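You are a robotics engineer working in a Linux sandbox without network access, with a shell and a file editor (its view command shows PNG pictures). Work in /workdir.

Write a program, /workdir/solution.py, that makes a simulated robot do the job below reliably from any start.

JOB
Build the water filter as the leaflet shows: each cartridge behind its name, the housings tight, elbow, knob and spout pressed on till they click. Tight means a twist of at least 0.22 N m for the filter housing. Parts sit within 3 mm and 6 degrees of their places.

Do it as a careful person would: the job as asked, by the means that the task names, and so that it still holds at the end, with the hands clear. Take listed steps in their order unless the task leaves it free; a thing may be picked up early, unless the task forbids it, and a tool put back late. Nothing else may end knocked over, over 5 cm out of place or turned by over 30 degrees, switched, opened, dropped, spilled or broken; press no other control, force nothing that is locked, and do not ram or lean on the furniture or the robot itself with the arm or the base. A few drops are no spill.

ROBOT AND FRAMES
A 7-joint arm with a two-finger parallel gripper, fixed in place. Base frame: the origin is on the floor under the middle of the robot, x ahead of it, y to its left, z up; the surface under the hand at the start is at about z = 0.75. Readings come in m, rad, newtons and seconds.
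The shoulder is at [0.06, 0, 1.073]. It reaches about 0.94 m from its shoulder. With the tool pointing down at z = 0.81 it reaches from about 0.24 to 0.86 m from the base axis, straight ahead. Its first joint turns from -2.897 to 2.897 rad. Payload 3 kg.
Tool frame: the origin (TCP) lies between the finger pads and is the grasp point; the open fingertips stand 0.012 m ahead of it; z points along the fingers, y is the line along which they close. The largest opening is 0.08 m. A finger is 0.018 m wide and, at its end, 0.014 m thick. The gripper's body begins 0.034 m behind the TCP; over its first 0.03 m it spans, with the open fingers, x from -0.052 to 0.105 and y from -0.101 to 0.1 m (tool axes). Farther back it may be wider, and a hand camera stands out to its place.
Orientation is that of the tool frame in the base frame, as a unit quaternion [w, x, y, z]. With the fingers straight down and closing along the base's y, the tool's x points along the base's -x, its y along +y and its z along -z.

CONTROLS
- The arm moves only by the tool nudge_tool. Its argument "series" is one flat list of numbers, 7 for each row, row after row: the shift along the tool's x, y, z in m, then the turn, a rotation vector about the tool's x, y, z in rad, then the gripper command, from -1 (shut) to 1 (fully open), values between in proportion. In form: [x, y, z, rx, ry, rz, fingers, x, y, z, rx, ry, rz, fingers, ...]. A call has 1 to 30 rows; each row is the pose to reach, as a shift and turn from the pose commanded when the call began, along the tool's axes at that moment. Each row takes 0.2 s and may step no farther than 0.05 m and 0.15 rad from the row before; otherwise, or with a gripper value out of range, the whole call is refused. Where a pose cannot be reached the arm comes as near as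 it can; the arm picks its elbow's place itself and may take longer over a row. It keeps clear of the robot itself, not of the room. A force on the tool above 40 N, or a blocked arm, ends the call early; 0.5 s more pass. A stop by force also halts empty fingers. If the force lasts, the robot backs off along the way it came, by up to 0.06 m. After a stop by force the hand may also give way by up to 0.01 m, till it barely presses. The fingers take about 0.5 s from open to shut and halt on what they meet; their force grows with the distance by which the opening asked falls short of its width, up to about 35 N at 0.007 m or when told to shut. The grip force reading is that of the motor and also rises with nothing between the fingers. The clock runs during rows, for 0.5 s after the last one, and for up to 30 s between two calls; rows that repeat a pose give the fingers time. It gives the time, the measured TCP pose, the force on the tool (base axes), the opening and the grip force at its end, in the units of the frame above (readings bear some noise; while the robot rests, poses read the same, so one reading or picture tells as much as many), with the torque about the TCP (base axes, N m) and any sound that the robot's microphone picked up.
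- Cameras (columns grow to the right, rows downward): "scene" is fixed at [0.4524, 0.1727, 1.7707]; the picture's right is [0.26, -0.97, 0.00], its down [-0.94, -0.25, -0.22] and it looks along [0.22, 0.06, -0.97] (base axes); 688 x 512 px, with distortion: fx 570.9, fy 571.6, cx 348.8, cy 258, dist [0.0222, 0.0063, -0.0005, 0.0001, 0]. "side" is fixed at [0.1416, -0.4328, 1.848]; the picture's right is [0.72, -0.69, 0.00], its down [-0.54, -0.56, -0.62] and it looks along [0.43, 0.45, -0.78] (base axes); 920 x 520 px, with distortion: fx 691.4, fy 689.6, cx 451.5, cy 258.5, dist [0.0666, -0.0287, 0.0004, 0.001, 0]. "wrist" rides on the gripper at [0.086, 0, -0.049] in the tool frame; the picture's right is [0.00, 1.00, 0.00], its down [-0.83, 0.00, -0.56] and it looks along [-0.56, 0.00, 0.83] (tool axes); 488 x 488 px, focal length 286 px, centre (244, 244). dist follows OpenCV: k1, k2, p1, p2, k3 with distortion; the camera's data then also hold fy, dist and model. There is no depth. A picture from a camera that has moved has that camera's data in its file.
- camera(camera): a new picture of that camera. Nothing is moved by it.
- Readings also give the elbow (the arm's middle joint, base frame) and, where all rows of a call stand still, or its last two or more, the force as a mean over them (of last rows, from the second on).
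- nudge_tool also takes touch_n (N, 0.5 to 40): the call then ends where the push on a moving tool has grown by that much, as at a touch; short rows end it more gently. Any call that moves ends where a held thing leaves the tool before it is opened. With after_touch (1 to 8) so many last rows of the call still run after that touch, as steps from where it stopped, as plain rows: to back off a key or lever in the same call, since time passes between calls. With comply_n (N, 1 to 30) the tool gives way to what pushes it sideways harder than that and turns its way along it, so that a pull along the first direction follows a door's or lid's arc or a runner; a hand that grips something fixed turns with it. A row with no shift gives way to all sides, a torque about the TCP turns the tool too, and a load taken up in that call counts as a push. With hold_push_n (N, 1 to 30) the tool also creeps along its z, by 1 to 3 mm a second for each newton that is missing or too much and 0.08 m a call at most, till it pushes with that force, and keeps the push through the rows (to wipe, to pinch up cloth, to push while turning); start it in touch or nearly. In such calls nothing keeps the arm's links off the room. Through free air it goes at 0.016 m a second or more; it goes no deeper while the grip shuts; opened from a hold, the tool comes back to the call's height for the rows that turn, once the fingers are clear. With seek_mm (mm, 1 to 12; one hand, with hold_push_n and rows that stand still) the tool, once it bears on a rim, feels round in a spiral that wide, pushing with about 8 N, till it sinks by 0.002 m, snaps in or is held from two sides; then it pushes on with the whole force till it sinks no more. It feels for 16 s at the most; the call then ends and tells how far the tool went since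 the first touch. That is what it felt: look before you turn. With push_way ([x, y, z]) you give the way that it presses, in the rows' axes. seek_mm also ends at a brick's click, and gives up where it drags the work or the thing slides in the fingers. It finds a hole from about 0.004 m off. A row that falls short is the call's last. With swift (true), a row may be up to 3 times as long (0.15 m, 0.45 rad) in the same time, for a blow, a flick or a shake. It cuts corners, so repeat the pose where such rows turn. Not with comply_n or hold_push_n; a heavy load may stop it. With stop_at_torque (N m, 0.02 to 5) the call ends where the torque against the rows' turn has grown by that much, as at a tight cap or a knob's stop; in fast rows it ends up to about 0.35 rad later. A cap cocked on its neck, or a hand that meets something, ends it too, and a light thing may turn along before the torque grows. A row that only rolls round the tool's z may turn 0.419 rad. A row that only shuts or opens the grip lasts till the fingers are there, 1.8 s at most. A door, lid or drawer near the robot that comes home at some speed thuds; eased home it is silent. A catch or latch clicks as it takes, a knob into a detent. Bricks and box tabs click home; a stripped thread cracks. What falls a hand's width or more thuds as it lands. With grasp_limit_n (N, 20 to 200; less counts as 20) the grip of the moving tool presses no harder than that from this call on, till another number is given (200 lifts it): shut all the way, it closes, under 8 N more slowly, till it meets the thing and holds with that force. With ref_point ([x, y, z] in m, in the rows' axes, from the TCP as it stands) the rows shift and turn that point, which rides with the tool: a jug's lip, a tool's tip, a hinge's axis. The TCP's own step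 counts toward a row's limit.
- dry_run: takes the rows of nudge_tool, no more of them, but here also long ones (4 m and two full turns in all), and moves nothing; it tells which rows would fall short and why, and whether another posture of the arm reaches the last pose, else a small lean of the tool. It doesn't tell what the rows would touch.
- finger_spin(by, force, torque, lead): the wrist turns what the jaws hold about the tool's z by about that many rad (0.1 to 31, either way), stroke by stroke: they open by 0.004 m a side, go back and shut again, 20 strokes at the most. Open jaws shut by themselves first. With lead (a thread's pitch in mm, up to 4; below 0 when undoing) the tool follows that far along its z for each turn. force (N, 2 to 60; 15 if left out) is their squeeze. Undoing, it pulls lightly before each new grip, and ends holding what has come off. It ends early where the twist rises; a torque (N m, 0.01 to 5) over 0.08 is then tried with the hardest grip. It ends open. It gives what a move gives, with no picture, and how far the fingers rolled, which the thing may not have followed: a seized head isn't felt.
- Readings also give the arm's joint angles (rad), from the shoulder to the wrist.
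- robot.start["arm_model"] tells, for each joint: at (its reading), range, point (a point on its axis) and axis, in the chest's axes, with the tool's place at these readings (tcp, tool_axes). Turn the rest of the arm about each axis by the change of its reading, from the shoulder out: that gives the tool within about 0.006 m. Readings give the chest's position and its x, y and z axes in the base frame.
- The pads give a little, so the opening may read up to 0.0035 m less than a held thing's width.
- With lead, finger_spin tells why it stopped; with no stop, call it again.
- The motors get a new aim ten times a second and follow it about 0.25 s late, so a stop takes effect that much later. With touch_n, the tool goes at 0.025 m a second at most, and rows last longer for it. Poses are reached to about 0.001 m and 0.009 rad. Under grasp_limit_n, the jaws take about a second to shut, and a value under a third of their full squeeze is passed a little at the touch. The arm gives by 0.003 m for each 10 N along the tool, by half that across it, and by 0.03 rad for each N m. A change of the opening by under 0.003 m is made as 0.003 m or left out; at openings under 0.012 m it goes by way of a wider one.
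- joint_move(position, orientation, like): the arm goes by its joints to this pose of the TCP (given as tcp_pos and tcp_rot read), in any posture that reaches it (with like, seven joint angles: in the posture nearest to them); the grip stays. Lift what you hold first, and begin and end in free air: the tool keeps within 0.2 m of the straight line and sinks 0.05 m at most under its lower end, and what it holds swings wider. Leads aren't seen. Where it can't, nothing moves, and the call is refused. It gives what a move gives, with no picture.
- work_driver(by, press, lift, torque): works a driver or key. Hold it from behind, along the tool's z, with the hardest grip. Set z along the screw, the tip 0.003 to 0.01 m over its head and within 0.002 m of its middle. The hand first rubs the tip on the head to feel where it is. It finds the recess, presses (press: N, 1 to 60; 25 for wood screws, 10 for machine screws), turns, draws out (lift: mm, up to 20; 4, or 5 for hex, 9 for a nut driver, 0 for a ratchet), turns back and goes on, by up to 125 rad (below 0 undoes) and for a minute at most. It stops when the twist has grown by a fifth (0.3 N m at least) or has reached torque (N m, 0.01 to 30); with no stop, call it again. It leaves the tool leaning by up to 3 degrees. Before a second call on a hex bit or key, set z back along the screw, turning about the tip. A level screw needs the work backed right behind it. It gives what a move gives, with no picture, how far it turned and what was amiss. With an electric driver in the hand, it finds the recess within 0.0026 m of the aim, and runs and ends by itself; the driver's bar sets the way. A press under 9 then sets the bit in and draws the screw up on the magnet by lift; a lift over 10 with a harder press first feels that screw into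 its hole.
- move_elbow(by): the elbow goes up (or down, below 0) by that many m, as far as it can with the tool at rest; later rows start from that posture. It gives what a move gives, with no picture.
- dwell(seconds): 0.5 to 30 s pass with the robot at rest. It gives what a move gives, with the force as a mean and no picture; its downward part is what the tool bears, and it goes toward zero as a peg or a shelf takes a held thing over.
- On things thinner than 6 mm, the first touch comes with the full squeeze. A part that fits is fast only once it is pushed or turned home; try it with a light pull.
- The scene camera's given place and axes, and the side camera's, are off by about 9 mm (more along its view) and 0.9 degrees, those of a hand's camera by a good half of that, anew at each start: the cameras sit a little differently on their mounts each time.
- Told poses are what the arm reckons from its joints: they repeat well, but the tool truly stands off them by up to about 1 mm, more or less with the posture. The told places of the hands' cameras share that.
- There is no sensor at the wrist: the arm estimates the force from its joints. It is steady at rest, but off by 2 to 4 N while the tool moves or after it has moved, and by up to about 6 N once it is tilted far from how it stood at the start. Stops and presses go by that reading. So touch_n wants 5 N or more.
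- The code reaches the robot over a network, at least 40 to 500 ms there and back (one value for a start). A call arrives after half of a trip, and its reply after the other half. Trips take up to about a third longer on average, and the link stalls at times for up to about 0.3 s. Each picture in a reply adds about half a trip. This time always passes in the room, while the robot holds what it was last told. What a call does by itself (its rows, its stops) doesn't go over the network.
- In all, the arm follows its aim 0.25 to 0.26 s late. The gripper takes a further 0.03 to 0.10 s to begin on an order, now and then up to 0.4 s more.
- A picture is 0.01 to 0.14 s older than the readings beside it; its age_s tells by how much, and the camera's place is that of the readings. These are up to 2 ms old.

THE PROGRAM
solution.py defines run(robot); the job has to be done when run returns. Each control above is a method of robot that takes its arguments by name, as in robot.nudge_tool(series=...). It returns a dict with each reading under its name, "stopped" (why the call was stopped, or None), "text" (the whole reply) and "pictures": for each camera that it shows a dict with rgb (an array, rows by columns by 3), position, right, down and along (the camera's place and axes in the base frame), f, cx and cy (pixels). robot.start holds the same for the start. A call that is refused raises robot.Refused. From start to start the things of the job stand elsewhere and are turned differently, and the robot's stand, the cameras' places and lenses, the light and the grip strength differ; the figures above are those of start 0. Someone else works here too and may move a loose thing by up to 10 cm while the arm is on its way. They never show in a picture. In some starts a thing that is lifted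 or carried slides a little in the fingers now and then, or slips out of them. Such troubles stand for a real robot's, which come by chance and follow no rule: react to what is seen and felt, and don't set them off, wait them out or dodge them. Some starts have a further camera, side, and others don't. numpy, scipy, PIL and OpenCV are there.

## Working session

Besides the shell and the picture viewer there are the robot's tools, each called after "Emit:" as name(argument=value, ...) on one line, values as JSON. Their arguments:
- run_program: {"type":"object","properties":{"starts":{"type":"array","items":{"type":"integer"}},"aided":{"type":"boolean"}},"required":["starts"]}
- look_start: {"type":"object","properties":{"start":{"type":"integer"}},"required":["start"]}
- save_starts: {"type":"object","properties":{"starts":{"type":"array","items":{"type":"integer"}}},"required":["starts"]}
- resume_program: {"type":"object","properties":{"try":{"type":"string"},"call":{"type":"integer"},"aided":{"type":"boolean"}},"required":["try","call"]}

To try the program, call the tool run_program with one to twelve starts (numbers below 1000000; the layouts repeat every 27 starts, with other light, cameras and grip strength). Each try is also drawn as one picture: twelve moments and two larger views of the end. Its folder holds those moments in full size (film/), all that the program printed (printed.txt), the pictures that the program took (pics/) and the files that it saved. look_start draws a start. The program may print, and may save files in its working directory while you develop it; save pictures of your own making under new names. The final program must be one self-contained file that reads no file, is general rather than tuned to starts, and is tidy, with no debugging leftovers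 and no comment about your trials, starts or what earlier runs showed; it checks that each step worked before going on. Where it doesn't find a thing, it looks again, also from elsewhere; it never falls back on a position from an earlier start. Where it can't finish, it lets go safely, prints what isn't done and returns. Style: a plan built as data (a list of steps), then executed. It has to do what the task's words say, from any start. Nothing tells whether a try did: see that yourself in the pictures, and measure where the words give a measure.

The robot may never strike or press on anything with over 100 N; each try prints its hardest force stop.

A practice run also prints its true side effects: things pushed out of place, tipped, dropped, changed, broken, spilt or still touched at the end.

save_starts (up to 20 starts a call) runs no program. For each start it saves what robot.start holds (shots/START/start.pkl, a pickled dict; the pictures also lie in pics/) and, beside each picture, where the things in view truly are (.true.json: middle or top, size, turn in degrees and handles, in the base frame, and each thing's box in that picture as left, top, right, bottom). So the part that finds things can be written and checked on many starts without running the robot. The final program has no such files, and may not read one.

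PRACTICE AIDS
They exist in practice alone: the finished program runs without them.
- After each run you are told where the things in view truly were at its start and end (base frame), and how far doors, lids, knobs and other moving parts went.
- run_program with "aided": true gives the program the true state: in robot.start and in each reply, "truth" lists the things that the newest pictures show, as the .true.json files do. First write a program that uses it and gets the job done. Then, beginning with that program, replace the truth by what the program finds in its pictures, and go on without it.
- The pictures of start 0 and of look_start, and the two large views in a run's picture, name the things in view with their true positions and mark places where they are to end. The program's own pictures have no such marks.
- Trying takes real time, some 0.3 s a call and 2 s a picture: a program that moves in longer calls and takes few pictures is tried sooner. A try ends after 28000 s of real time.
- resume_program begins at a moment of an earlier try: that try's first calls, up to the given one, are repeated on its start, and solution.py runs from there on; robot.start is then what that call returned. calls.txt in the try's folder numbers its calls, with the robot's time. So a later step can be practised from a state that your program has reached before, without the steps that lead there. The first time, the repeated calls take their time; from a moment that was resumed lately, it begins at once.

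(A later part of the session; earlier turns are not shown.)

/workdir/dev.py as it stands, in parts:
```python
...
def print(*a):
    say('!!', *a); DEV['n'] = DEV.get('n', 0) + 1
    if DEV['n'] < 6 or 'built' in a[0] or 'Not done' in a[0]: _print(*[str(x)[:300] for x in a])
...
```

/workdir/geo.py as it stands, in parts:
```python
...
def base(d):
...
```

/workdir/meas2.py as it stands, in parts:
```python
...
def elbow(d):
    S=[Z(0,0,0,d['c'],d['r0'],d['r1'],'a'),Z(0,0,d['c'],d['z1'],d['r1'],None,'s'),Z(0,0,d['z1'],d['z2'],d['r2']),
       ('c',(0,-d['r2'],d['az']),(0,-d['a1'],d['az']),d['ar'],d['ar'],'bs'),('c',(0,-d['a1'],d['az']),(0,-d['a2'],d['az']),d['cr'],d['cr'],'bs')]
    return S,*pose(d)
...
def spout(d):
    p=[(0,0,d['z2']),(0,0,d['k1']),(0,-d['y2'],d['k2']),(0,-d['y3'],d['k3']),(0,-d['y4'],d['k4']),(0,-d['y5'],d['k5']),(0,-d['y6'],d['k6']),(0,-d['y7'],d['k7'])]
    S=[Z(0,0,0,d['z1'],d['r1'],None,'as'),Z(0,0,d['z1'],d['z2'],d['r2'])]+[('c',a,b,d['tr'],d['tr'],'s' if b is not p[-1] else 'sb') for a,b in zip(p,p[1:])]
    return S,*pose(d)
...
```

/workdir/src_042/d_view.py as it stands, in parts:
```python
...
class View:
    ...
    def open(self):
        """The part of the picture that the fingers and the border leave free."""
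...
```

Emit:
run_program(starts=[135,136,137,138,139,140,141,142,143])

```text
start 135: the program ran to its end; ended at 1969 s after 806 calls; force stops 0; side effects: none; picture: runs/042_start135/film.png
truly, at the start (base frame, m): filter base middle [0.643, 0.201, 0.779], turned -17.0 degrees; seal ring middle [0.577, 0.424, 0.768], turned 90.0 degrees; sediment cartridge middle [0.773, 0.524, 0.803], turned 90.0 degrees; seal ring middle [0.675, 0.424, 0.768], turned 90.0 degrees; carbon cartridge middle [0.577, 0.524, 0.803], turned 90.0 degrees; seal ring middle [0.773, 0.424, 0.768], turned 90.0 degrees; mineral cartridge middle [0.675, 0.524, 0.803], turned 90.0 degrees; filter housing middle [0.562, -0.042, 0.822], turned 89.0 degrees; filter housing middle [0.643, -0.042, 0.822], turned 8.0 degrees; filter housing middle [0.771, -0.047, 0.822], turned 53.0 degrees; inlet elbow middle [0.53, -0.154, 0.767], turned -119.0 degrees; valve knob middle [0.628, -0.137, 0.768], turned -79.0 degrees; filter spout middle [0.742, -0.153, 0.844], turned -92.0 degrees; housing board middle [0.659, -0.092, 0.762], turned -91.0 degrees; checked towel middle [0.655, -0.3, 0.773], its own corners [[0.659, -0.294, 0.751], [0.725, -0.228, 0.756], [0.62, -0.294, 0.78], [0.524, -0.277, 0.751]], 20% lying open
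truly, at the end (base frame, m): filter base middle [0.642, 0.2, 0.779], turned -19.0 degrees; seal ring middle [0.568, 0.255, 0.78], turned 27.0 degrees; sediment cartridge middle [0.567, 0.254, 0.837], turned -108.0 degrees; seal ring middle [0.651, 0.227, 0.78], turned 116.0 degrees; carbon cartridge middle [0.651, 0.225, 0.837], turned -18.0 degrees; seal ring middle [0.734, 0.198, 0.78], turned 9.0 degrees; mineral cartridge middle [0.734, 0.197, 0.837], turned 163.0 degrees; filter housing middle [0.734, 0.198, 0.846], turned -14.0 degrees; filter housing middle [0.567, 0.254, 0.846], turned -63.0 degrees; filter housing middle [0.651, 0.226, 0.846], turned -47.0 degrees; inlet elbow middle [0.521, 0.181, 0.8], turned -20.0 degrees; valve knob middle [0.627, 0.156, 0.794], turned 37.0 degrees; filter spout middle [0.721, 0.096, 0.865], turned -18.0 degrees; filter leaflet middle [0.95, 0.193, 0.883], turned -91.0 degrees; housing board middle [0.659, -0.092, 0.762], turned -91.0 degrees
carbon cartridge: the part slipped from the fingers
carbon cartridge: the carbon cartridge is nowhere to be seen
carbon cartridge: the carbon cartridge is nowhere to be seen
The water filter is built.

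start 136: the program ran to its end; ended at 2169 s after 806 calls; force stops 0; side effects: none; picture: runs/042_start136/film.png
truly, at the start (base frame, m): filter base middle [0.642, 0.096, 0.779], turned -32.0 degrees; seal ring middle [0.575, 0.315, 0.768], turned 92.0 degrees; sediment cartridge middle [0.785, 0.418, 0.803], turned 155.0 degrees; seal ring middle [0.673, 0.318, 0.768], turned 92.0 degrees; carbon cartridge middle [0.572, 0.415, 0.803], turned 92.0 degrees; seal ring middle [0.771, 0.321, 0.768], turned 92.0 degrees; mineral cartridge middle [0.689, 0.423, 0.803], turned 6.0 degrees; filter housing middle [0.574, -0.128, 0.822], turned -171.0 degrees; filter housing middle [0.658, -0.118, 0.822], turned 91.0 degrees; filter housing middle [0.763, -0.135, 0.822], turned 34.0 degrees; inlet elbow middle [0.549, -0.225, 0.78], turned -89.0 degrees; valve knob middle [0.648, -0.224, 0.768], turned 91.0 degrees; filter spout middle [0.744, -0.223, 0.844], turned -89.0 degrees; housing board middle [0.659, -0.166, 0.762], turned -89.0 degrees
truly, at the end (base frame, m): filter base middle [0.648, 0.1, 0.779], turned -53.0 degrees; seal ring middle [0.616, 0.188, 0.78], turned -66.0 degrees; sediment cartridge middle [0.616, 0.187, 0.837], turned -1.0 degrees; seal ring middle [0.669, 0.117, 0.78], turned 53.0 degrees; carbon cartridge middle [0.67, 0.117, 0.837], turned 38.0 degrees; seal ring middle [0.723, 0.048, 0.78], turned 10.0 degrees; mineral cartridge middle [0.723, 0.048, 0.837], turned 143.0 degrees; filter housing middle [0.67, 0.117, 0.846], turned 38.0 degrees; filter housing middle [0.617, 0.187, 0.846], turned -169.0 degrees; filter housing middle [0.724, 0.048, 0.846], turned 120.0 degrees; inlet elbow middle [0.538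, 0.152, 0.8], turned -52.0 degrees; valve knob middle [0.611, 0.073, 0.794], turned 97.0 degrees; filter spout middle [0.656, -0.029, 0.865], turned -53.0 degrees; filter leaflet middle [0.964, 0.098, 0.883], turned -92.0 degrees; housing board middle [0.659, -0.166, 0.762], turned -89.0 degrees
housing: it came to rest too high
housing: it is not to be seen in its place
housing: the base is nowhere to be seen
housing: the base is nowhere to be seen
housing: it is not to be seen in its place
housing: the fingers met something on their way to it
The water filter is built.

start 137: the program ran to its end; ended at 1493 s after 563 calls; force stops 0; side effects: none; picture: runs/042_start137/film.png
truly, at the start (base frame, m): filter base middle [0.66, 0.139, 0.779], turned 15.0 degrees; seal ring middle [0.617, 0.354, 0.768], turned 96.0 degrees; sediment cartridge middle [0.791, 0.461, 0.803], turned -125.0 degrees; seal ring middle [0.714, 0.364, 0.768], turned 96.0 degrees; carbon cartridge middle [0.607, 0.454, 0.803], turned 96.0 degrees; seal ring middle [0.812, 0.374, 0.768], turned 96.0 degrees; mineral cartridge middle [0.704, 0.464, 0.803], turned 96.0 degrees; filter housing middle [0.624, -0.09, 0.822], turned 87.0 degrees; filter housing middle [0.722, -0.094, 0.822], turned 87.0 degrees; filter housing middle [0.826, -0.093, 0.822], turned 137.0 degrees; inlet elbow middle [0.594, -0.185, 0.767], turned -140.0 degrees; valve knob middle [0.705, -0.2, 0.768], turned 87.0 degrees; filter spout middle [0.801, -0.205, 0.844], turned -93.0 degrees
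truly, at the end (base frame, m): filter base middle [0.658, 0.139, 0.779], turned 16.0 degrees; seal ring middle [0.565, 0.143, 0.78], turned -39.0 degrees; sediment cartridge middle [0.565, 0.142, 0.837], turned 162.0 degrees; seal ring middle [0.735, 0.189, 0.78], turned -36.0 degrees; carbon cartridge middle [0.651, 0.166, 0.837], turned 112.0 degrees; seal ring middle [0.651, 0.166, 0.78], turned 134.0 degrees; mineral cartridge middle [0.734, 0.189, 0.837], turned 6.0 degrees; filter housing middle [0.565, 0.142, 0.846], turned 102.0 degrees; filter housing middle [0.65, 0.166, 0.846], turned -17.0 degrees; filter housing middle [0.735, 0.19, 0.846], turned 70.0 degrees; inlet elbow middle [0.569, 0.056, 0.8], turned 17.0 degrees; valve knob middle [0.67, 0.095, 0.794], turned 147.0 degrees; filter spout middle [0.781, 0.098, 0.865], turned 16.0 degrees; filter leaflet middle [0.995, 0.147, 0.883], turned -90.0 degrees; housing board middle [0.72, -0.142, 0.762], turned -93.0 degrees
seal ring: the fingers did not close on it as they should
The water filter is built.

start 138: the program ran to its end; ended at 1618 s after 633 calls; force stops 0; side effects: none; picture: runs/042_start138/film.png
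truly, at the start (base frame, m): filter base middle [0.66, 0.089, 0.779], turned 157.0 degrees; seal ring middle [0.577, 0.324, 0.768], turned 90.0 degrees; sediment cartridge middle [0.773, 0.424, 0.803], turned 90.0 degrees; seal ring middle [0.675, 0.324, 0.768], turned 90.0 degrees; carbon cartridge middle [0.595, 0.438, 0.803], turned -32.0 degrees; seal ring middle [0.773, 0.324, 0.768], turned 90.0 degrees; mineral cartridge middle [0.675, 0.424, 0.803], turned 90.0 degrees; filter housing middle [0.555, -0.129, 0.822], turned 92.0 degrees; filter housing middle [0.653, -0.126, 0.822], turned 92.0 degrees; filter housing middle [0.758, -0.109, 0.822], turned -78.0 degrees; inlet elbow middle [0.532, -0.221, 0.767], turned -163.0 degrees; valve knob middle [0.634, -0.217, 0.768], turned -127.0 degrees; filter spout middle [0.741, -0.229, 0.844], turned -88.0 degrees; housing board middle [0.654, -0.174, 0.762], turned -88.0 degrees
truly, at the end (base frame, m): filter base middle [0.584, 0.076, 0.779], turned 155.0 degrees; seal ring middle [0.492, 0.087, 0.78], turned 169.0 degrees; sediment cartridge middle [0.652, 0.014, 0.837], turned 110.0 degrees; seal ring middle [0.573, 0.05, 0.78], turned -25.0 degrees; carbon cartridge middle [0.572, 0.05, 0.837], turned -26.0 degrees; seal ring middle [0.652, 0.013, 0.78], turned 20.0 degrees; mineral cartridge middle [0.493, 0.087, 0.837], turned -99.0 degrees; filter housing middle [0.573, 0.05, 0.846], turned 23.0 degrees; filter housing middle [0.653, 0.014, 0.846], turned -118.0 degrees; filter housing middle [0.493, 0.087, 0.846], turned -95.0 degrees; inlet elbow middle [0.706, 0.082, 0.8], turned 156.0 degrees; valve knob middle [0.604, 0.118, 0.794], turned 179.0 degrees; filter spout middle [0.517, 0.187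, 0.865], turned 155.0 degrees; cartridge board middle [0.675, 0.372, 0.758], turned -90.0 degrees
The water filter is built.

start 139: the program ran to its end; ended at 1256 s after 504 calls; force stops 0; side effects: none; picture: runs/042_start139/film.png
truly, at the start (base frame, m): filter base middle [0.616, 0.14, 0.779], turned -44.0 degrees; seal ring middle [0.568, 0.373, 0.768], turned 91.0 degrees; sediment cartridge middle [0.763, 0.476, 0.803], turned 91.0 degrees; seal ring middle [0.666, 0.375, 0.768], turned 91.0 degrees; carbon cartridge middle [0.567, 0.473, 0.803], turned 91.0 degrees; seal ring middle [0.764, 0.376, 0.768], turned 91.0 degrees; mineral cartridge middle [0.649, 0.462, 0.803], turned -61.0 degrees; filter housing middle [0.566, -0.116, 0.822], turned 20.0 degrees; filter housing middle [0.648, -0.099, 0.822], turned 94.0 degrees; filter housing middle [0.746, -0.093, 0.822], turned 94.0 degrees; inlet elbow middle [0.559, -0.232, 0.767], turned -43.0 degrees; valve knob middle [0.656, -0.203, 0.768], turned -149.0 degrees; filter spout middle [0.739, -0.2, 0.844], turned -87.0 degrees; checked towel middle [0.655, -0.35, 0.773], its own corners [[0.659, -0.344, 0.751], [0.725, -0.278, 0.756], [0.62, -0.344, 0.78], [0.524, -0.327, 0.751]], 20% lying open; housing board middle [0.651, -0.147, 0.762], turned -86.0 degrees
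truly, at the end (base frame, m): filter base middle [0.616, 0.139, 0.779], turned -45.0 degrees; seal ring middle [0.697, 0.097, 0.78], turned 28.0 degrees; sediment cartridge middle [0.574, 0.222, 0.837], turned -59.0 degrees; seal ring middle [0.636, 0.159, 0.78], turned 76.0 degrees; carbon cartridge middle [0.636, 0.159, 0.837], turned -90.0 degrees; seal ring middle [0.573, 0.222, 0.78], turned -74.0 degrees; mineral cartridge middle [0.698, 0.098, 0.837], turned 14.0 degrees; filter housing middle [0.635, 0.159, 0.846], turned -21.0 degrees; filter housing middle [0.698, 0.097, 0.846], turned -36.0 degrees; filter housing middle [0.573, 0.221, 0.846], turned -175.0 degrees; inlet elbow middle [0.499, 0.176, 0.8], turned -46.0 degrees; valve knob middle [0.583, 0.107, 0.794], turned -133.0 degrees; filter spout middle [0.641, 0.012, 0.865], turned -45.0 degrees; filter leaflet middle [0.953, 0.137, 0.883], turned -90.0 degrees; housing board middle [0.651, -0.147, 0.762], turned -86.0 degrees
The water filter is built.

start 140: the program ran to its end; ended at 1368 s after 580 calls; force stops 0; side effects: none; picture: runs/042_start140/film.png
truly, at the start (base frame, m): filter base middle [0.47, 0.528, 0.779], turned 3.0 degrees; seal ring middle [0.25, 0.637, 0.768], turned 135.0 degrees; sediment cartridge middle [0.317, 0.846, 0.803], turned 135.0 degrees; seal ring middle [0.319, 0.706, 0.768], turned 135.0 degrees; carbon cartridge middle [0.194, 0.718, 0.803], turned 29.0 degrees; seal ring middle [0.388, 0.776, 0.768], turned 135.0 degrees; mineral cartridge middle [0.264, 0.769, 0.803], turned -81.0 degrees; filter housing middle [0.572, 0.277, 0.822], turned 140.0 degrees; filter housing middle [0.634, 0.353, 0.822], turned 140.0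 degrees; filter housing middle [0.697, 0.428, 0.822], turned 140.0 degrees; inlet elbow middle [0.645, 0.2, 0.78], turned -40.0 degrees; valve knob middle [0.708, 0.276, 0.768], turned 140.0 degrees; filter spout middle [0.765, 0.377, 0.767], turned -130.0 degrees; housing board middle [0.671, 0.322, 0.762], turned -40.0 degrees
truly, at the end (base frame, m): filter base middle [0.469, 0.528, 0.779], turned 3.0 degrees; seal ring middle [0.555, 0.561, 0.78], turned 122.0 degrees; sediment cartridge middle [0.379, 0.551, 0.837], turned 142.0 degrees; seal ring middle [0.467, 0.556, 0.78], turned -176.0 degrees; carbon cartridge middle [0.467, 0.556, 0.837], turned -119.0 degrees; seal ring middle [0.38, 0.552, 0.78], turned 150.0 degrees; mineral cartridge middle [0.556, 0.561, 0.837], turned -32.0 degrees; filter housing middle [0.467, 0.556, 0.846], turned -96.0 degrees; filter housing middle [0.38, 0.551, 0.846], turned 139.0 degrees; filter housing middle [0.555, 0.561, 0.846], turned 115.0 degrees; inlet elbow middle [0.364, 0.466, 0.8], turned 3.0 degrees; valve knob middle [0.471, 0.482, 0.794], turned 157.0 degrees; filter spout middle [0.58, 0.461, 0.865], turned 2.0 degrees; filter leaflet middle [0.656, 0.758, 0.883], turned -44.0 degrees; housing board middle [0.671, 0.322, 0.762], turned -40.0 degrees
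spout: it has slid in the fingers
spout: it has slid in the fingers
The water filter is built.

start 141: the program ran to its end; ended at 1268 s after 517 calls; force stops 0; side effects: none; picture: runs/042_start141/film.png
truly, at the start (base frame, m): filter base middle [0.679, 0.069, 0.779], turned -22.0 degrees; seal ring middle [0.577, 0.324, 0.768], turned 90.0 degrees; sediment cartridge middle [0.773, 0.424, 0.803], turned 90.0 degrees; seal ring middle [0.675, 0.324, 0.768], turned 90.0 degrees; carbon cartridge middle [0.589, 0.428, 0.803], turned -156.0 degrees; seal ring middle [0.773, 0.324, 0.768], turned 90.0 degrees; mineral cartridge middle [0.677, 0.443, 0.803], turned 169.0 degrees; filter housing middle [0.553, -0.134, 0.822], turned 93.0 degrees; filter housing middle [0.65, -0.13, 0.822], turned 93.0 degrees; filter housing middle [0.746, -0.11, 0.822], turned -138.0 degrees; inlet elbow middle [0.545, -0.241, 0.78], turned -87.0 degrees; valve knob middle [0.628, -0.232, 0.768], turned -63.0 degrees; filter spout middle [0.74, -0.232, 0.844], turned -87.0 degrees; housing board middle [0.653, -0.178, 0.762], turned -87.0 degrees
truly, at the end (base frame, m): filter base middle [0.68, 0.07, 0.779], turned -23.0 degrees; seal ring middle [0.771, 0.062, 0.78], turned 128.0 degrees; sediment cartridge middle [0.609, 0.13, 0.837], turned 52.0 degrees; seal ring middle [0.609, 0.13, 0.78], turned -53.0 degrees; carbon cartridge middle [0.691, 0.096, 0.837], turned -59.0 degrees; seal ring middle [0.691, 0.096, 0.78], turned -8.0 degrees; mineral cartridge middle [0.771, 0.061, 0.837], turned 176.0 degrees; filter housing middle [0.69, 0.096, 0.846], turned 131.0 degrees; filter housing middle [0.609, 0.13, 0.846], turned -16.0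 degrees; filter housing middle [0.772, 0.061, 0.846], turned -86.0 degrees; inlet elbow middle [0.558, 0.06, 0.8], turned -24.0 degrees; valve knob middle [0.662, 0.027, 0.794], turned -26.0 degrees; filter spout middle [0.751, -0.039, 0.865], turned -23.0 degrees; housing board middle [0.653, -0.178, 0.762], turned -87.0 degrees; filter leaflet middle [0.95, 0.159, 0.883], turned -90.0 degrees; checked towel middle [0.654, -0.4, 0.773], its own corners [[0.659, -0.394, 0.751], [0.725, -0.328, 0.756], [0.62, -0.394, 0.78], [0.523, -0.378, 0.751]], 20% lying open
The water filter is built.

start 142: the program ran to its end; ended at 1527 s after 606 calls; force stops 0; side effects: none; picture: runs/042_start142/film.png
truly, at the start (base frame, m): filter base middle [0.778, 0.045, 0.779], turned 80.0 degrees; seal ring middle [0.609, 0.273, 0.768], turned 90.0 degrees; sediment cartridge middle [0.804, 0.374, 0.803], turned 90.0 degrees; seal ring middle [0.707, 0.273, 0.768], turned 90.0 degrees; carbon cartridge middle [0.608, 0.373, 0.803], turned 90.0 degrees; seal ring middle [0.805, 0.274, 0.768], turned 90.0 degrees; mineral cartridge middle [0.706, 0.373, 0.803], turned 90.0 degrees; filter housing middle [0.62, -0.175, 0.822], turned 9.0 degrees; filter housing middle [0.709, -0.188, 0.822], turned 91.0 degrees; filter housing middle [0.807, -0.186, 0.822], turned 91.0 degrees; inlet elbow middle [0.601, -0.297, 0.78], turned -89.0 degrees; valve knob middle [0.7, -0.295, 0.768], turned 91.0 degrees; filter spout middle [0.801, -0.301, 0.768], turned -10.0 degrees; housing board middle [0.71, -0.236, 0.762], turned -89.0 degrees
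truly, at the end (base frame, m): filter base middle [0.664, 0.04, 0.779], turned 85.0 degrees; seal ring middle [0.643, 0.131, 0.78], turned -65.0 degrees; sediment cartridge middle [0.629, -0.045, 0.837], turned 101.0 degrees; seal ring middle [0.629, -0.045, 0.78], turned 57.0 degrees; carbon cartridge middle [0.636, 0.042, 0.837], turned -109.0 degrees; seal ring middle [0.636, 0.042, 0.78], turned 101.0 degrees; mineral cartridge middle [0.643, 0.13, 0.837], turned -64.0 degrees; filter housing middle [0.636, 0.043, 0.846], turned -56.0 degrees; filter housing middle [0.629, -0.045, 0.846], turned -107.0 degrees; filter housing middle [0.643, 0.13, 0.846], turned 41.0 degrees; inlet elbow middle [0.711, -0.072, 0.8], turned 86.0 degrees; valve knob middle [0.71, 0.037, 0.794], turned -106.0 degrees; filter spout middle [0.745, 0.142, 0.865], turned 85.0 degrees; filter leaflet middle [0.986, 0.106, 0.883], turned -89.0 degrees; cartridge board middle [0.707, 0.321, 0.758], turned -90.0 degrees
The water filter is built.

start 143: the program ran to its end; ended at 1423 s after 549 calls; force stops 0; side effects: none; picture: runs/042_start143/film.png
truly, at the start (base frame, m): filter base middle [0.74, 0.041, 0.779], turned -97.0 degrees; seal ring middle [0.627, 0.274, 0.768], turned 90.0 degrees; sediment cartridge middle [0.823, 0.374, 0.803], turned 90.0 degrees; seal ring middle [0.725, 0.274, 0.768], turned 90.0 degrees; carbon cartridge middle [0.627, 0.374, 0.803], turned 90.0 degrees; seal ring middle [0.823, 0.274, 0.768], turned 90.0 degrees; mineral cartridge middle [0.743, 0.39, 0.803], turned -169.0 degrees; filter housing middle [0.609, -0.192, 0.822], turned 93.0 degrees; filter housing middle [0.702, -0.208, 0.822], turned -24.0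 degrees; filter housing middle [0.804, -0.183, 0.822], turned 93.0 degrees; inlet elbow middle [0.601, -0.298, 0.78], turned -87.0 degrees; valve knob middle [0.709, -0.302, 0.768], turned -167.0 degrees; filter spout middle [0.795, -0.29, 0.844], turned -88.0 degrees; napkin middle [0.667, 0.514, 0.77], its own corners [[0.691, 0.493, 0.751], [0.555, 0.486, 0.77], [0.585, 0.532, 0.814], [0.808, 0.534, 0.756]], 21% lying open
truly, at the end (base frame, m): filter base middle [0.74, 0.041, 0.779], turned -97.0 degrees; seal ring middle [0.768, 0.039, 0.78], turned 51.0 degrees; sediment cartridge middle [0.779, 0.125, 0.837], turned 172.0 degrees; seal ring middle [0.778, 0.125, 0.78], turned -143.0 degrees; carbon cartridge middle [0.768, 0.038, 0.837], turned 84.0 degrees; seal ring middle [0.758, -0.049, 0.78], turned -25.0 degrees; mineral cartridge middle [0.758, -0.049, 0.837], turned -70.0 degrees; filter housing middle [0.778, 0.125, 0.846], turned 116.0 degrees; filter housing middle [0.768, 0.038, 0.846], turned 78.0 degrees; filter housing middle [0.757, -0.049, 0.846], turned 56.0 degrees; inlet elbow middle [0.697, 0.155, 0.8], turned -97.0 degrees; valve knob middle [0.694, 0.047, 0.794], turned -128.0 degrees; filter spout middle [0.655, -0.057, 0.865], turned -97.0 degrees; filter leaflet middle [0.995, 0.047, 0.883], turned -90.0 degrees; housing board middle [0.708, -0.236, 0.762], turned -87.0 degrees; cartridge board middle [0.725, 0.322, 0.758], turned -90.0 degrees
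seal ring: it has slid in the fingers
housing: the part slipped from the fingers
The water filter is built.
```

```bash
cd /workdir; ls runs/042_start136; cat > chk.py <<'EOF'
import numpy as np
# base(x,y,yaw) | sediment carbon mineral | rings | housings | elbow(x,y,yaw) knob spout(x,y,yaw)   (mm)
D={135:((642,200,-19),[(567,254),(651,225),(734,197)],[(568,255),(651,227),(734,198)],[(734,198),(567,254),(651,226)],(521,181,-20),(627,156),(721,96,-18)),
136:((648,100,-53),[(616,187),(670,117),(723,48)],[(616,188),(669,117),(723,48)],[(670,117),(617,187),(724,48)],(538,152,-52),(611,73),(656,-29,-53)),
137:((658,139,16),[(565,142),(651,166),(734,189)],[(565,143),(735,189),(651,166)],[(565,142),(650,166),(735,190)],(569,56,17),(670,95),(781,98,16)),
138:((584,76,155),[(652,14),(572,50),(493,87)],[(492,87),(573,50),(652,13)],[(573,50),(653,14),(493,87)],(706,82,156),(604,118),(517,187,155)),
139:((616,139,-45),[(574,222),(636,159),(698,98)],[(697,97),(636,159),(573,222)],[(635,159),(698,97),(573,221)],(499,176,-46),(583,107),(641,12,-45)),
140:((469,528,3),[(379,551),(467,556),(556,561)],[(555,561),(467,556),(380,552)],[(467,556),(380,551),(555,561)],(364,466,3),(471,482),(580,461,2)),
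141:((680,70,-23),[(609,130),(691,96),(771,61)],[(771,62),(609,130),(691,96)],[(690,96),(609,130),(772,61)],(558,60,-24),(662,27),(751,-39,-23)),
142:((664,40,85),[(629,-45),(636,42),(643,130)],[(643,131),(629,-45),(636,42)],[(636,43),(629,-45),(643,130)],(711,-72,86),(710,37),(745,142,85)),
143:((740,41,-97),[(779,125),(768,38),(758,-49)],[(768,39),(778,125),(758,-49)],[(778,125),(768,38),(757,-49)],(697,155,-97),(694,47),(655,-57,-97))}
def check(D):
  B=np.array([(-88,28),(0,28),(88,28)])
  for n,(b,c,r,h,e,k,s) in D.items():
    a=np.radians(b[2]); R=np.array([[np.cos(a),-np.sin(a)],[np.sin(a),np.cos(a)]]); L=lambda p:(np.array(p)[...,:2]-b[:2])@R
    near=lambda P:max(np.linalg.norm(L(P)-q,axis=1).min() for q in B)
    print(n,'cart %.1f ring %.1f hous %.1f'%(np.linalg.norm(L(c)-B,axis=1).max(),near(r),near(h)),'elbow %.1f knob %.1f spout %.1f'%tuple(np.linalg.norm(L(p)-q) for p,q in((e,(-108,-56.2)),(k,(0,-46)),(s,(108,-72.5)))),'turn',e[2]-b[2],s[2]-b[2])
if __name__=='__main__': check(D)
EOF
python chk.py; cat runs/042_start136/printed.txt; awk '{print $1,$2,$3,$4,$5}' runs/042_start136/calls.txt | grep -v -E "nudge_tool|camera" | head -40
```

```text
calls.txt
film
film.png
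pics
printed.txt
solution.py
135 cart 1.5 ring 0.5 hous 1.4 elbow 1.2 knob 0.5 spout 0.6 turn -1 1
136 cart 1.5 ring 1.6 hous 1.6 elbow 0.4 knob 0.7 spout 1.3 turn 1 0
137 cart 1.5 ring 1.5 hous 0.8 elbow 1.0 knob 0.7 spout 1.3 turn 1 0
138 cart 1.0 ring 1.0 hous 1.2 elbow 0.8 knob 0.6 spout 0.4 turn 1 0
139 cart 1.4 ring 1.1 hous 0.8 elbow 1.0 knob 0.7 spout 0.6 turn -1 0
140 cart 0.7 ring 0.7 hous 0.6 elbow 0.2 knob 0.4 spout 0.7 turn 0 -1
141 cart 1.0 ring 1.1 hous 1.0 elbow 0.8 knob 0.7 spout 0.1 turn -1 0
142 cart 0.8 ring 1.2 hous 0.8 elbow 0.6 knob 1.0 spout 1.0 turn 1 0
143 cart 1.2 ring 1.4 hous 0.8 elbow 0.4 knob 0.5 spout 0.4 turn 0 0
housing: it came to rest too high
housing: it is not to be seen in its place
housing: the base is nowhere to be seen
housing: the base is nowhere to be seen
housing: it is not to be seen in its place
housing: the fingers met something on their way to it
The water filter is built.
29 73.7 s move_elbow 
42 122.6 s move_elbow 
235 524.0 s move_elbow 
254 565.4 s move_elbow 
307 736.4 s finger_spin 
308 761.3 s finger_spin 
368 968.5 s finger_spin 
369 1016.0 s finger_spin 
375 1028.0 s move_elbow 
607 1673.9 s move_elbow 
612 1683.5 s move_elbow 
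644 1763.4 s finger_spin 
687 1911.4 s finger_spin 
688 1936.5 s finger_spin 
700 1959.3 s move_elbow 
```

View /workdir/runs/042_start136/film.png

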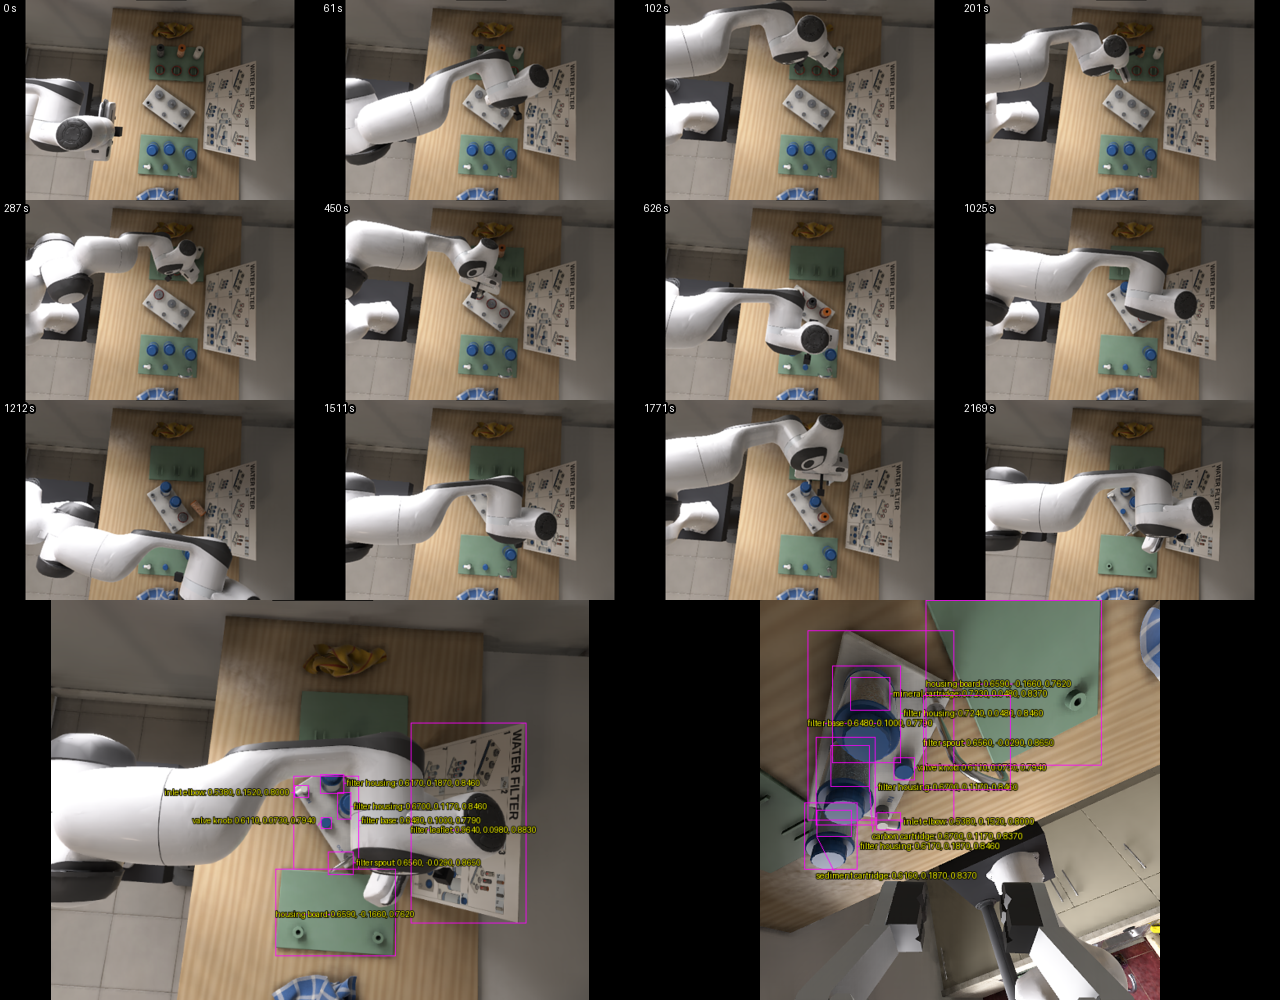

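```bash
cd /workdir; export OMP_NUM_THREADS=1; sed -n 312,382p runs/042_start136/calls.txt | awk '{printf "%s:%s:%s ", $1,$2,substr($4,1,6)}'; cat pm.py; python pm.py 042_start136 325 385
```

```text
312:769.4:nudge_ 313:769.6:camera 314:774.1:nudge_ 315:775.0:nudge_ 316:775.3:camera 317:779.9:nudge_ 318:780.9:nudge_ 319:781.1:camera 320:784.1:nudge_ 321:790.9:nudge_ 322:794.1:nudge_ 323:795.0:nudge_ 324:795.3:camera 325:796.4:nudge_ 326:798.8:nudge_ 327:800.4:nudge_ 328:800.6:camera 329:802.5:nudge_ 330:802.8:camera 331:810.2:nudge_ 332:811.6:nudge_ 333:812.5:nudge_ 334:812.8:camera 335:814.2:nudge_ 336:815.2:nudge_ 337:815.5:camera 338:816.7:nudge_ 339:821.9:nudge_ 340:822.1:camera 341:823.4:nudge_ 342:824.9:nudge_ 343:826.2:nudge_ 344:843.6:nudge_ 345:845.4:nudge_ 346:845.7:camera 347:853.3:nudge_ 348:860.2:nudge_ 349:867.0:nudge_ 350:867.9:nudge_ 351:868.2:camera 352:869.7:nudge_ 353:870.6:nudge_ 354:870.9:camera 355:872.1:nudge_ 356:873.1:nudge_ 357:878.2:nudge_ 358:878.5:camera 359:879.7:nudge_ 360:881.4:nudge_ 361:882.6:nudge_ 362:885.0:nudge_ 363:886.8:nudge_ 364:888.2:nudge_ 365:894.7:nudge_ 366:896.7:nudge_ 367:899.6:nudge_ 368:968.5:finger 369:1016.0:finger 370:1017.3:nudge_ 371:1019.1:nudge_ 372:1025.1:nudge_ 373:1026.0:nudge_ 374:1026.3:camera 375:1028.0:move_e 376:1034.2:nudge_ 377:1034.4:camera 378:1036.6:nudge_ 379:1040.0:nudge_ 380:1040.2:camera 381:1047.3:nudge_ 382:1049.7:nudge_ import glob,re,sys,json,numpy as np
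from PIL import Image, ImageDraw
run=sys.argv[1]; lo,hi=int(sys.argv[2]),int(sys.argv[3])
cams=[int(l.split()[0]) for l in open(f'runs/{run}/calls.txt') if l.strip().endswith('camera')]
P=sorted([p for p in glob.glob(f'runs/{run}/pics/*.png') if not p.split('/')[-1].startswith('000')],key=lambda p:int(p.split('/')[-1].split('_')[0]))
print(len(cams),len(P))
ims=[]
for c,p in zip(cams,P):
    if lo<=c<=hi:
        j=json.load(open(p[:-4]+'.json')); print(c,p,j['position'],j['along'])
        im=Image.open(p).convert('RGB').resize((400,400)); ImageDraw.Draw(im).text((4,4),str(c),fill='yellow'); ims.append(im)
cols=4; W=Image.new('RGB',(400*cols,400*((len(ims)+cols-1)//cols)))
for i,im in enumerate(ims): W.paste(im,(400*(i%cols),400*(i//cols)))
W.save('viz/m.png')
202 202
328 runs/042_start136/pics/373_wrist.png [0.5728, -0.2161, 0.9333] [0.0019, 0.5653, -0.8249]
330 runs/042_start136/pics/375_wrist.png [0.5733, -0.2155, 0.9584] [0.0025, 0.5636, -0.826]
334 runs/042_start136/pics/379_wrist.png [0.7389, 0.1381, 1.0794] [-0.5423, -0.1267, -0.8305]
337 runs/042_start136/pics/382_wrist.png [0.7398, 0.1388, 1.0615] [-0.5495, -0.1268, -0.8258]
340 runs/042_start136/pics/386_wrist.png [0.741, 0.1386, 0.9744] [-0.5492, -0.1275, -0.8259]
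346 runs/042_start136/pics/392_wrist.png [0.7392, 0.133, 0.9891] [-0.5531, -0.0957, -0.8276]
351 runs/042_start136/pics/398_wrist.png [0.5962, 0.1842, 1.0747] [0.4226, -0.4522, -0.7855]
354 runs/042_start136/pics/401_wrist.png [0.6039, 0.1845, 1.0572] [0.4322, -0.461, -0.775]
358 runs/042_start136/pics/405_wrist.png [0.6063, 0.1807, 0.9711] [0.4414, -0.4496, -0.7765]
374 runs/042_start136/pics/423_wrist.png [0.7287, 0.1762, 1.1094] [-0.213, -0.4271, -0.8788]
377 runs/042_start136/pics/426_wrist.png [0.5155, 0.1165, 1.0765] [0.7339, -0.0007, -0.6793]
380 runs/042_start136/pics/429_wrist.png [0.5492, 0.0914, 1.0936] [0.5181, -0.0006, -0.8553]
384 runs/042_start136/pics/433_wrist.png [0.7879, -0.0434, 1.0523] [-0.4721, 0.5575, -0.6828]
```

View /workdir/viz/m.png

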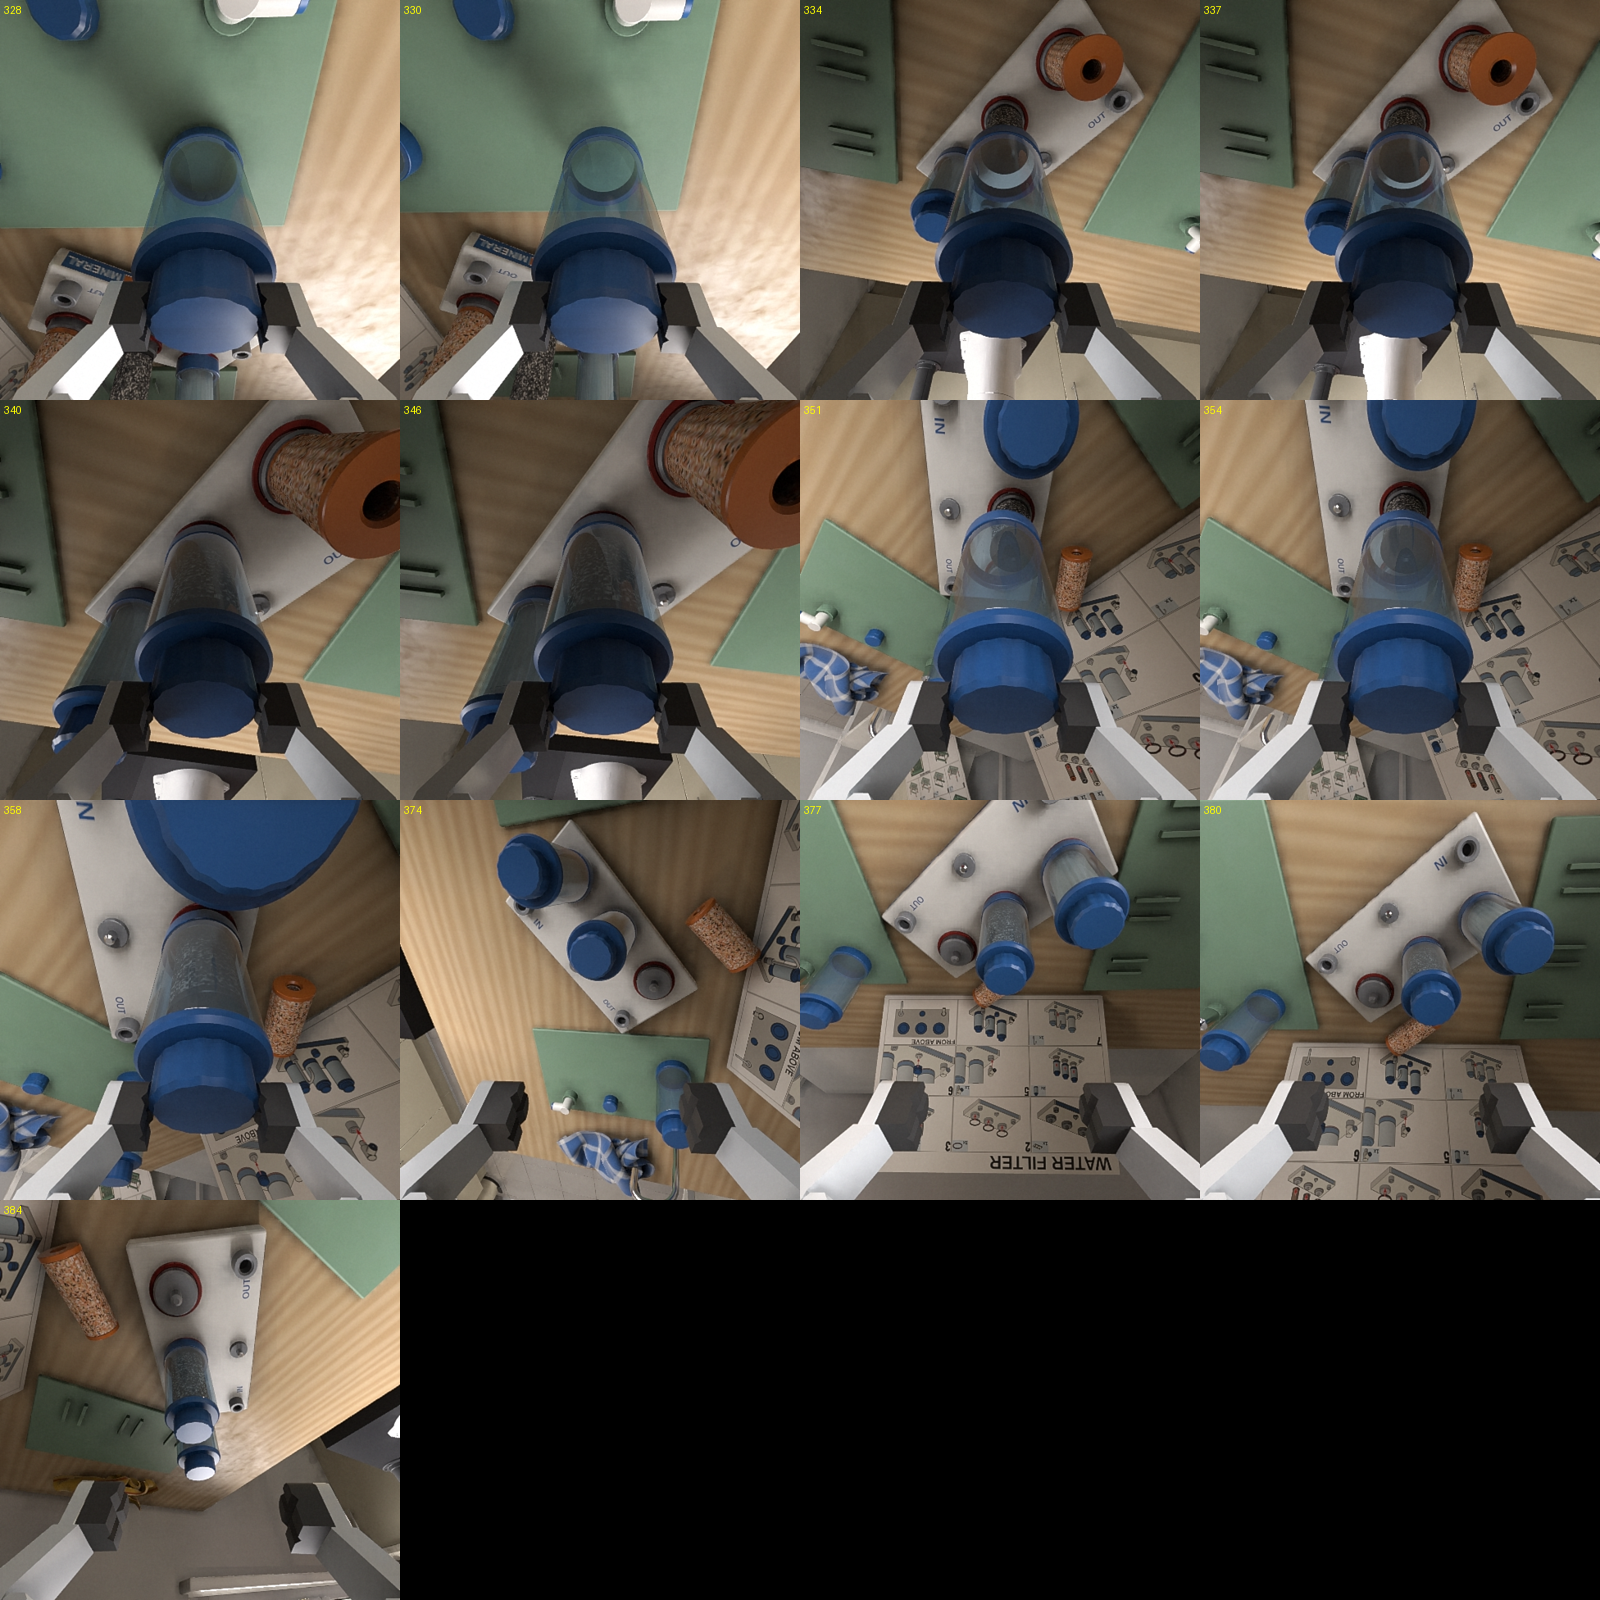

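```bash
cd /workdir; grep -l -E "housing: it (came to rest too high|caught)" runs/*/printed.txt runs/*/trace.txt 2>/dev/null; for f in $(grep -l -E "housing: it (came to rest too high|caught)" runs/*/trace.txt); do echo "== $f"; grep -B8 -A12 -E "housing: it (came to rest too high|caught)" $f | cut -c1-210 | head -50; done | head -150
```

```text
runs/018_start64/printed.txt
runs/020_start100/printed.txt
runs/042_start136/printed.txt
runs/018_start64/trace.txt
runs/038_start128/trace.txt
== runs/018_start64/trace.txt
[382]   support base 0.67 err[-0.7, -0.4, 0.3]
[386]   hold sup 0.38 err[-0.3, 0.4, 7.4] z0.792 t2
[386]   support base 0.63 err[-0.1, 0.0, 0.2]
[388]     nudge_tool {'touch_n': 8.0} z=0.9192 F [1.7, -2.1, -0.4] w 0.0386 stopped in row 3: TOUCH
[389]     nudge_tool {'touch_n': 8.0} z=0.9192 F [1.9, -1.9, -0.4] w 0.0386 stopped in row 3: TOUCH
[389]   feel left 10.8
[390]     nudge_tool {'hold_push_n': 8, 'push_way': [0.03298318718058795, -0.0007605346558630707, 0.9994556172989613], 'seek_mm': 5.0} z=0.9192 F [0.0, -2.1, 0.4] w 0.0386 the tool went since the first touch: [
[390]   pushed (8, 0.005) [0.2, 0.0, 0.0] F [ 0.  -2.1  0.4] t=778
[390] !! housing: it came to rest too high
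[392]   hold [0.2, -1.0, 6.4] [0.0, 0.8, -0.6] sup 0.32 err[0.6, 0.3, 0.9] z0.813 t0
[392]   bring to base lean 1.9
[395]   hold [0.1, 0.2, 1.3] [-0.2, -0.4, 0.6] sup 0.36 err[0.0, 1.0, 5.0] z0.899 t1
[395]   support base 0.68 err[-0.2, 0.8, -0.1]
[398]   hold [0.1, -0.2, 3.4] [0.0, -0.5, 0.0] sup 0.49 err[-0.5, 1.0, 1.6] z0.883 t0
[398]   support base 0.71 err[-0.7, 1.0, -0.3]
[402]   hold sup 0.54 err[0.0, 1.5, 1.9] z0.797 t0
[402]   support base 0.72 err[-1.1, 0.8, -0.1]
[404]     nudge_tool {'touch_n': 8.0} z=0.9246 F [-2.1, -1.9, 1.2] w 0.0384 stopped in row 4: TOUCH
[405]     nudge_tool {'touch_n': 8.0} z=0.9246 F [-2.6, -1.7, 1.4] w 0.0384 stopped in row 2: TOUCH
[405]   feel left 6.2
[413]     finger_spin {'by': 16, 'force': 30, 'torque': 0.32, 'lead': 3.0} z=0.9091 F [-1.2, -1.3, 0.7] w 0.06 fingers rolled: 16.005 | strokes: 6
== runs/038_start128/trace.txt
[807]   bring to base lean 57.2
[812]   hold [-0.0, -0.6, -0.0] [1.7, 1.2, 0.8] sup 0.31 err[5.2, 1.4, 0.1] z0.903 t3
[812]   support base 0.69 err[-0.2, 0.4, 0.8]
[814]   hold [-0.0, -0.5, -0.0] [1.8, 1.4, -0.1] sup 0.20 err[6.6, 1.7, -0.3] z0.885 t5
[814]   support base 0.70 err[-0.6, 0.3, 1.0]
[817]     nudge_tool {'touch_n': 8.0} z=0.9897 F [-0.7, 0.0, -0.6] w 0.0566 stopped in row 3: TOUCH
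[818]     nudge_tool {'touch_n': 8.0} z=0.9898 F [-0.1, 0.0, -0.8] w 0.0566 stopped in row 3: TOUCH
[818]   feel left 83.4
[818] !! housing: it caught on its way down
[820]   hold sup 0.32 err[6.2, 1.5, -0.8] z0.905 t7
[820]   bring to base lean 54.7
[823]   hold [-0.0, 0.3, -0.0] [-0.3, -1.2, -1.4] sup 0.25 err[3.3, 3.3, -0.5] z0.901 t7
[823]   support base 0.71 err[-0.3, -0.0, 0.8]
[826]   hold sup 0.42 err[3.4, 2.8, 0.2] z0.885 t5
[826]   support base 0.70 err[0.1, 0.0, 0.7]
[829]     nudge_tool {'touch_n': 8.0} z=0.9889 F [-2.0, 0.7, -1.5] w 0.0566 stopped in row 3: TOUCH
[830]     nudge_tool {'touch_n': 8.0} z=0.9889 F [-1.0, 0.8, -2.7] w 0.0566 stopped in row 3: TOUCH
[830]   feel left 83.0
[830] !! housing: it caught on its way down
[832]   hold sup 0.34 err[3.3, 2.9, -0.4] z0.906 t5
[832]   bring to table lean 56.1
[836]   hold [0.0, 0.9, 0.0] [0.0, -0.1, 0.0] sup 0.26 err[-1.3, -4.4, -0.3] z0.768 t5
[839]   hold sup 0.39 err[-1.5, -3.8, -0.6] z0.753 t5
[841]     nudge_tool {'touch_n': 8.0} z=0.8572 F [1.7, -0.4, -1.2] w 0.0566 stopped in row 3: TOUCH
[842]     nudge_tool {'touch_n': 8.0} z=0.8571 F [1.4, -0.3, -2.4] w 0.0566 stopped in row 2: TOUCH
[842]   feel left 6.1
[847]   stayed housing True 0.62 err[-0.4, 1.3, 1.0] z0.75 t0
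[847]   grasp housing w40 lean 0.4
[852]   support housing 0.63 err[0.1, 0.8, 0.1] z0.75 t0
[857]   grasped w=39.1 bias [-0.7, -0.4, -0.4] [0.2, 0.4, -0.0] 0.64
[859]   hold sup 0.62 err[0.4, 0.8, 1.0] z0.775 t0
```

```bash
cd /workdir; export OMP_NUM_THREADS=1; python - <<'EOF'
import glob,re
# in traced runs: pushes during housing steps and how far they sank
for f in sorted(glob.glob('runs/0[34]*/trace.txt')):
    step=''
    for l in open(f):
        if 'STEP' in l: step=l.split()[2]
        if step=='housing' and ('pushed' in l): print(f.split('/')[1],l.strip()[:150])
EOF
for r in runs/042_* runs/036_* runs/026_* runs/023_*; do python - $r <<'EOF'
import sys
L=[l.split() for l in open(sys.argv[1]+'/calls.txt') if l[0].isdigit()]
out=[]
for i in range(1,len(L)):
    if L[i][3]=='finger_spin' and L[i-1][3]!='finger_spin':
        d=[float(L[k][1])-float(L[k-1][1]) for k in range(i-8,i)]
        k=i; s=[]
        while L[k][3]=='finger_spin': s.append(round(float(L[k][1])-float(L[k-1][1]))); k+=1
        out.append((round(max(d)),s))
print(sys.argv[1][-3:],out)
EOF
done
```

```text
135 [(7, [63, 25]), (6, [56, 26]), (6, [56, 25])]
136 [(7, [55, 25]), (6, [69, 48]), (4, [12]), (6, [55, 25])]
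137 [(7, [61, 46]), (6, [64, 25]), (6, [55, 26])]
138 [(6, [64, 17]), (6, [65, 26]), (6, [63, 34])]
139 [(7, [64, 26]), (6, [64, 16]), (7, [54, 25])]
140 [(7, [64, 25]), (6, [55, 26]), (6, [56, 25])]
141 [(7, [55, 25]), (6, [64, 26]), (7, [66, 26])]
142 [(6, [55, 25]), (7, [64, 25]), (7, [63, 25])]
143 [(5, [64, 26]), (5, [65, 25]), (5, [64, 25])]
126 [(6, [65, 26]), (5, [54, 27]), (6, [64, 26])]
127 [(7, [54, 26]), (6, [56, 25]), (7, [64, 26])]
128 [(6, [56, 25]), (6, [64, 26]), (7, [56, 26])]
129 [(6, [56, 27]), (6, [65, 45]), (5, [65, 26])]
130 [(7, [66, 25]), (6, [65, 18]), (7, [66, 26])]
131 [(6, [56, 26]), (7, [54, 26]), (7, [55, 26])]
132 [(6, [55, 25]), (6, [65, 16]), (6, [53, 24])]
133 [(7, [62, 25]), (7, [62, 24]), (6, [53, 25])]
134 [(7, [56, 26]), (7, [67, 47]), (6, [70, 27])]
117 []
118 [(7, [55, 26]), (7, [57, 26]), (6, [56, 24])]
119 [(5, [64, 25]), (6, [54, 24]), (6, [53, 24])]
120 [(7, [66, 25]), (6, [56, 25]), (6, [54, 25])]
121 []
122 [(7, [61, 26]), (7, [54, 25]), (7, [52, 25])]
123 [(7, [65, 25]), (6, [56, 26]), (7, [64, 25])]
124 [(6, [55, 25]), (7, [55, 25]), (7, [55, 25])]
125 [(6, [64, 16]), (4, [65, 26]), (7, [64, 25])]
108 [(5, [66, 26]), (7, [64, 26]), (6, [63, 26])]
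109 []
110 [(6, [63, 25]), (7, [60, 25]), (7, [52, 25])]
111 [(6, [56, 26]), (6, [64, 26]), (7, [56, 25])]
112 [(6, [65, 26]), (7, [63, 26]), (6, [56, 26])]
113 [(7, [57, 26]), (6, [64, 25]), (6, [55, 26])]
114 [(7, [64, 46]), (7, [55, 25]), (6, [54, 25])]
115 [(7, [55, 26]), (6, [65, 26]), (7, [66, 48])]
116 [(7, [62, 26]), (7, [61, 25]), (7, [55, 24])]
```

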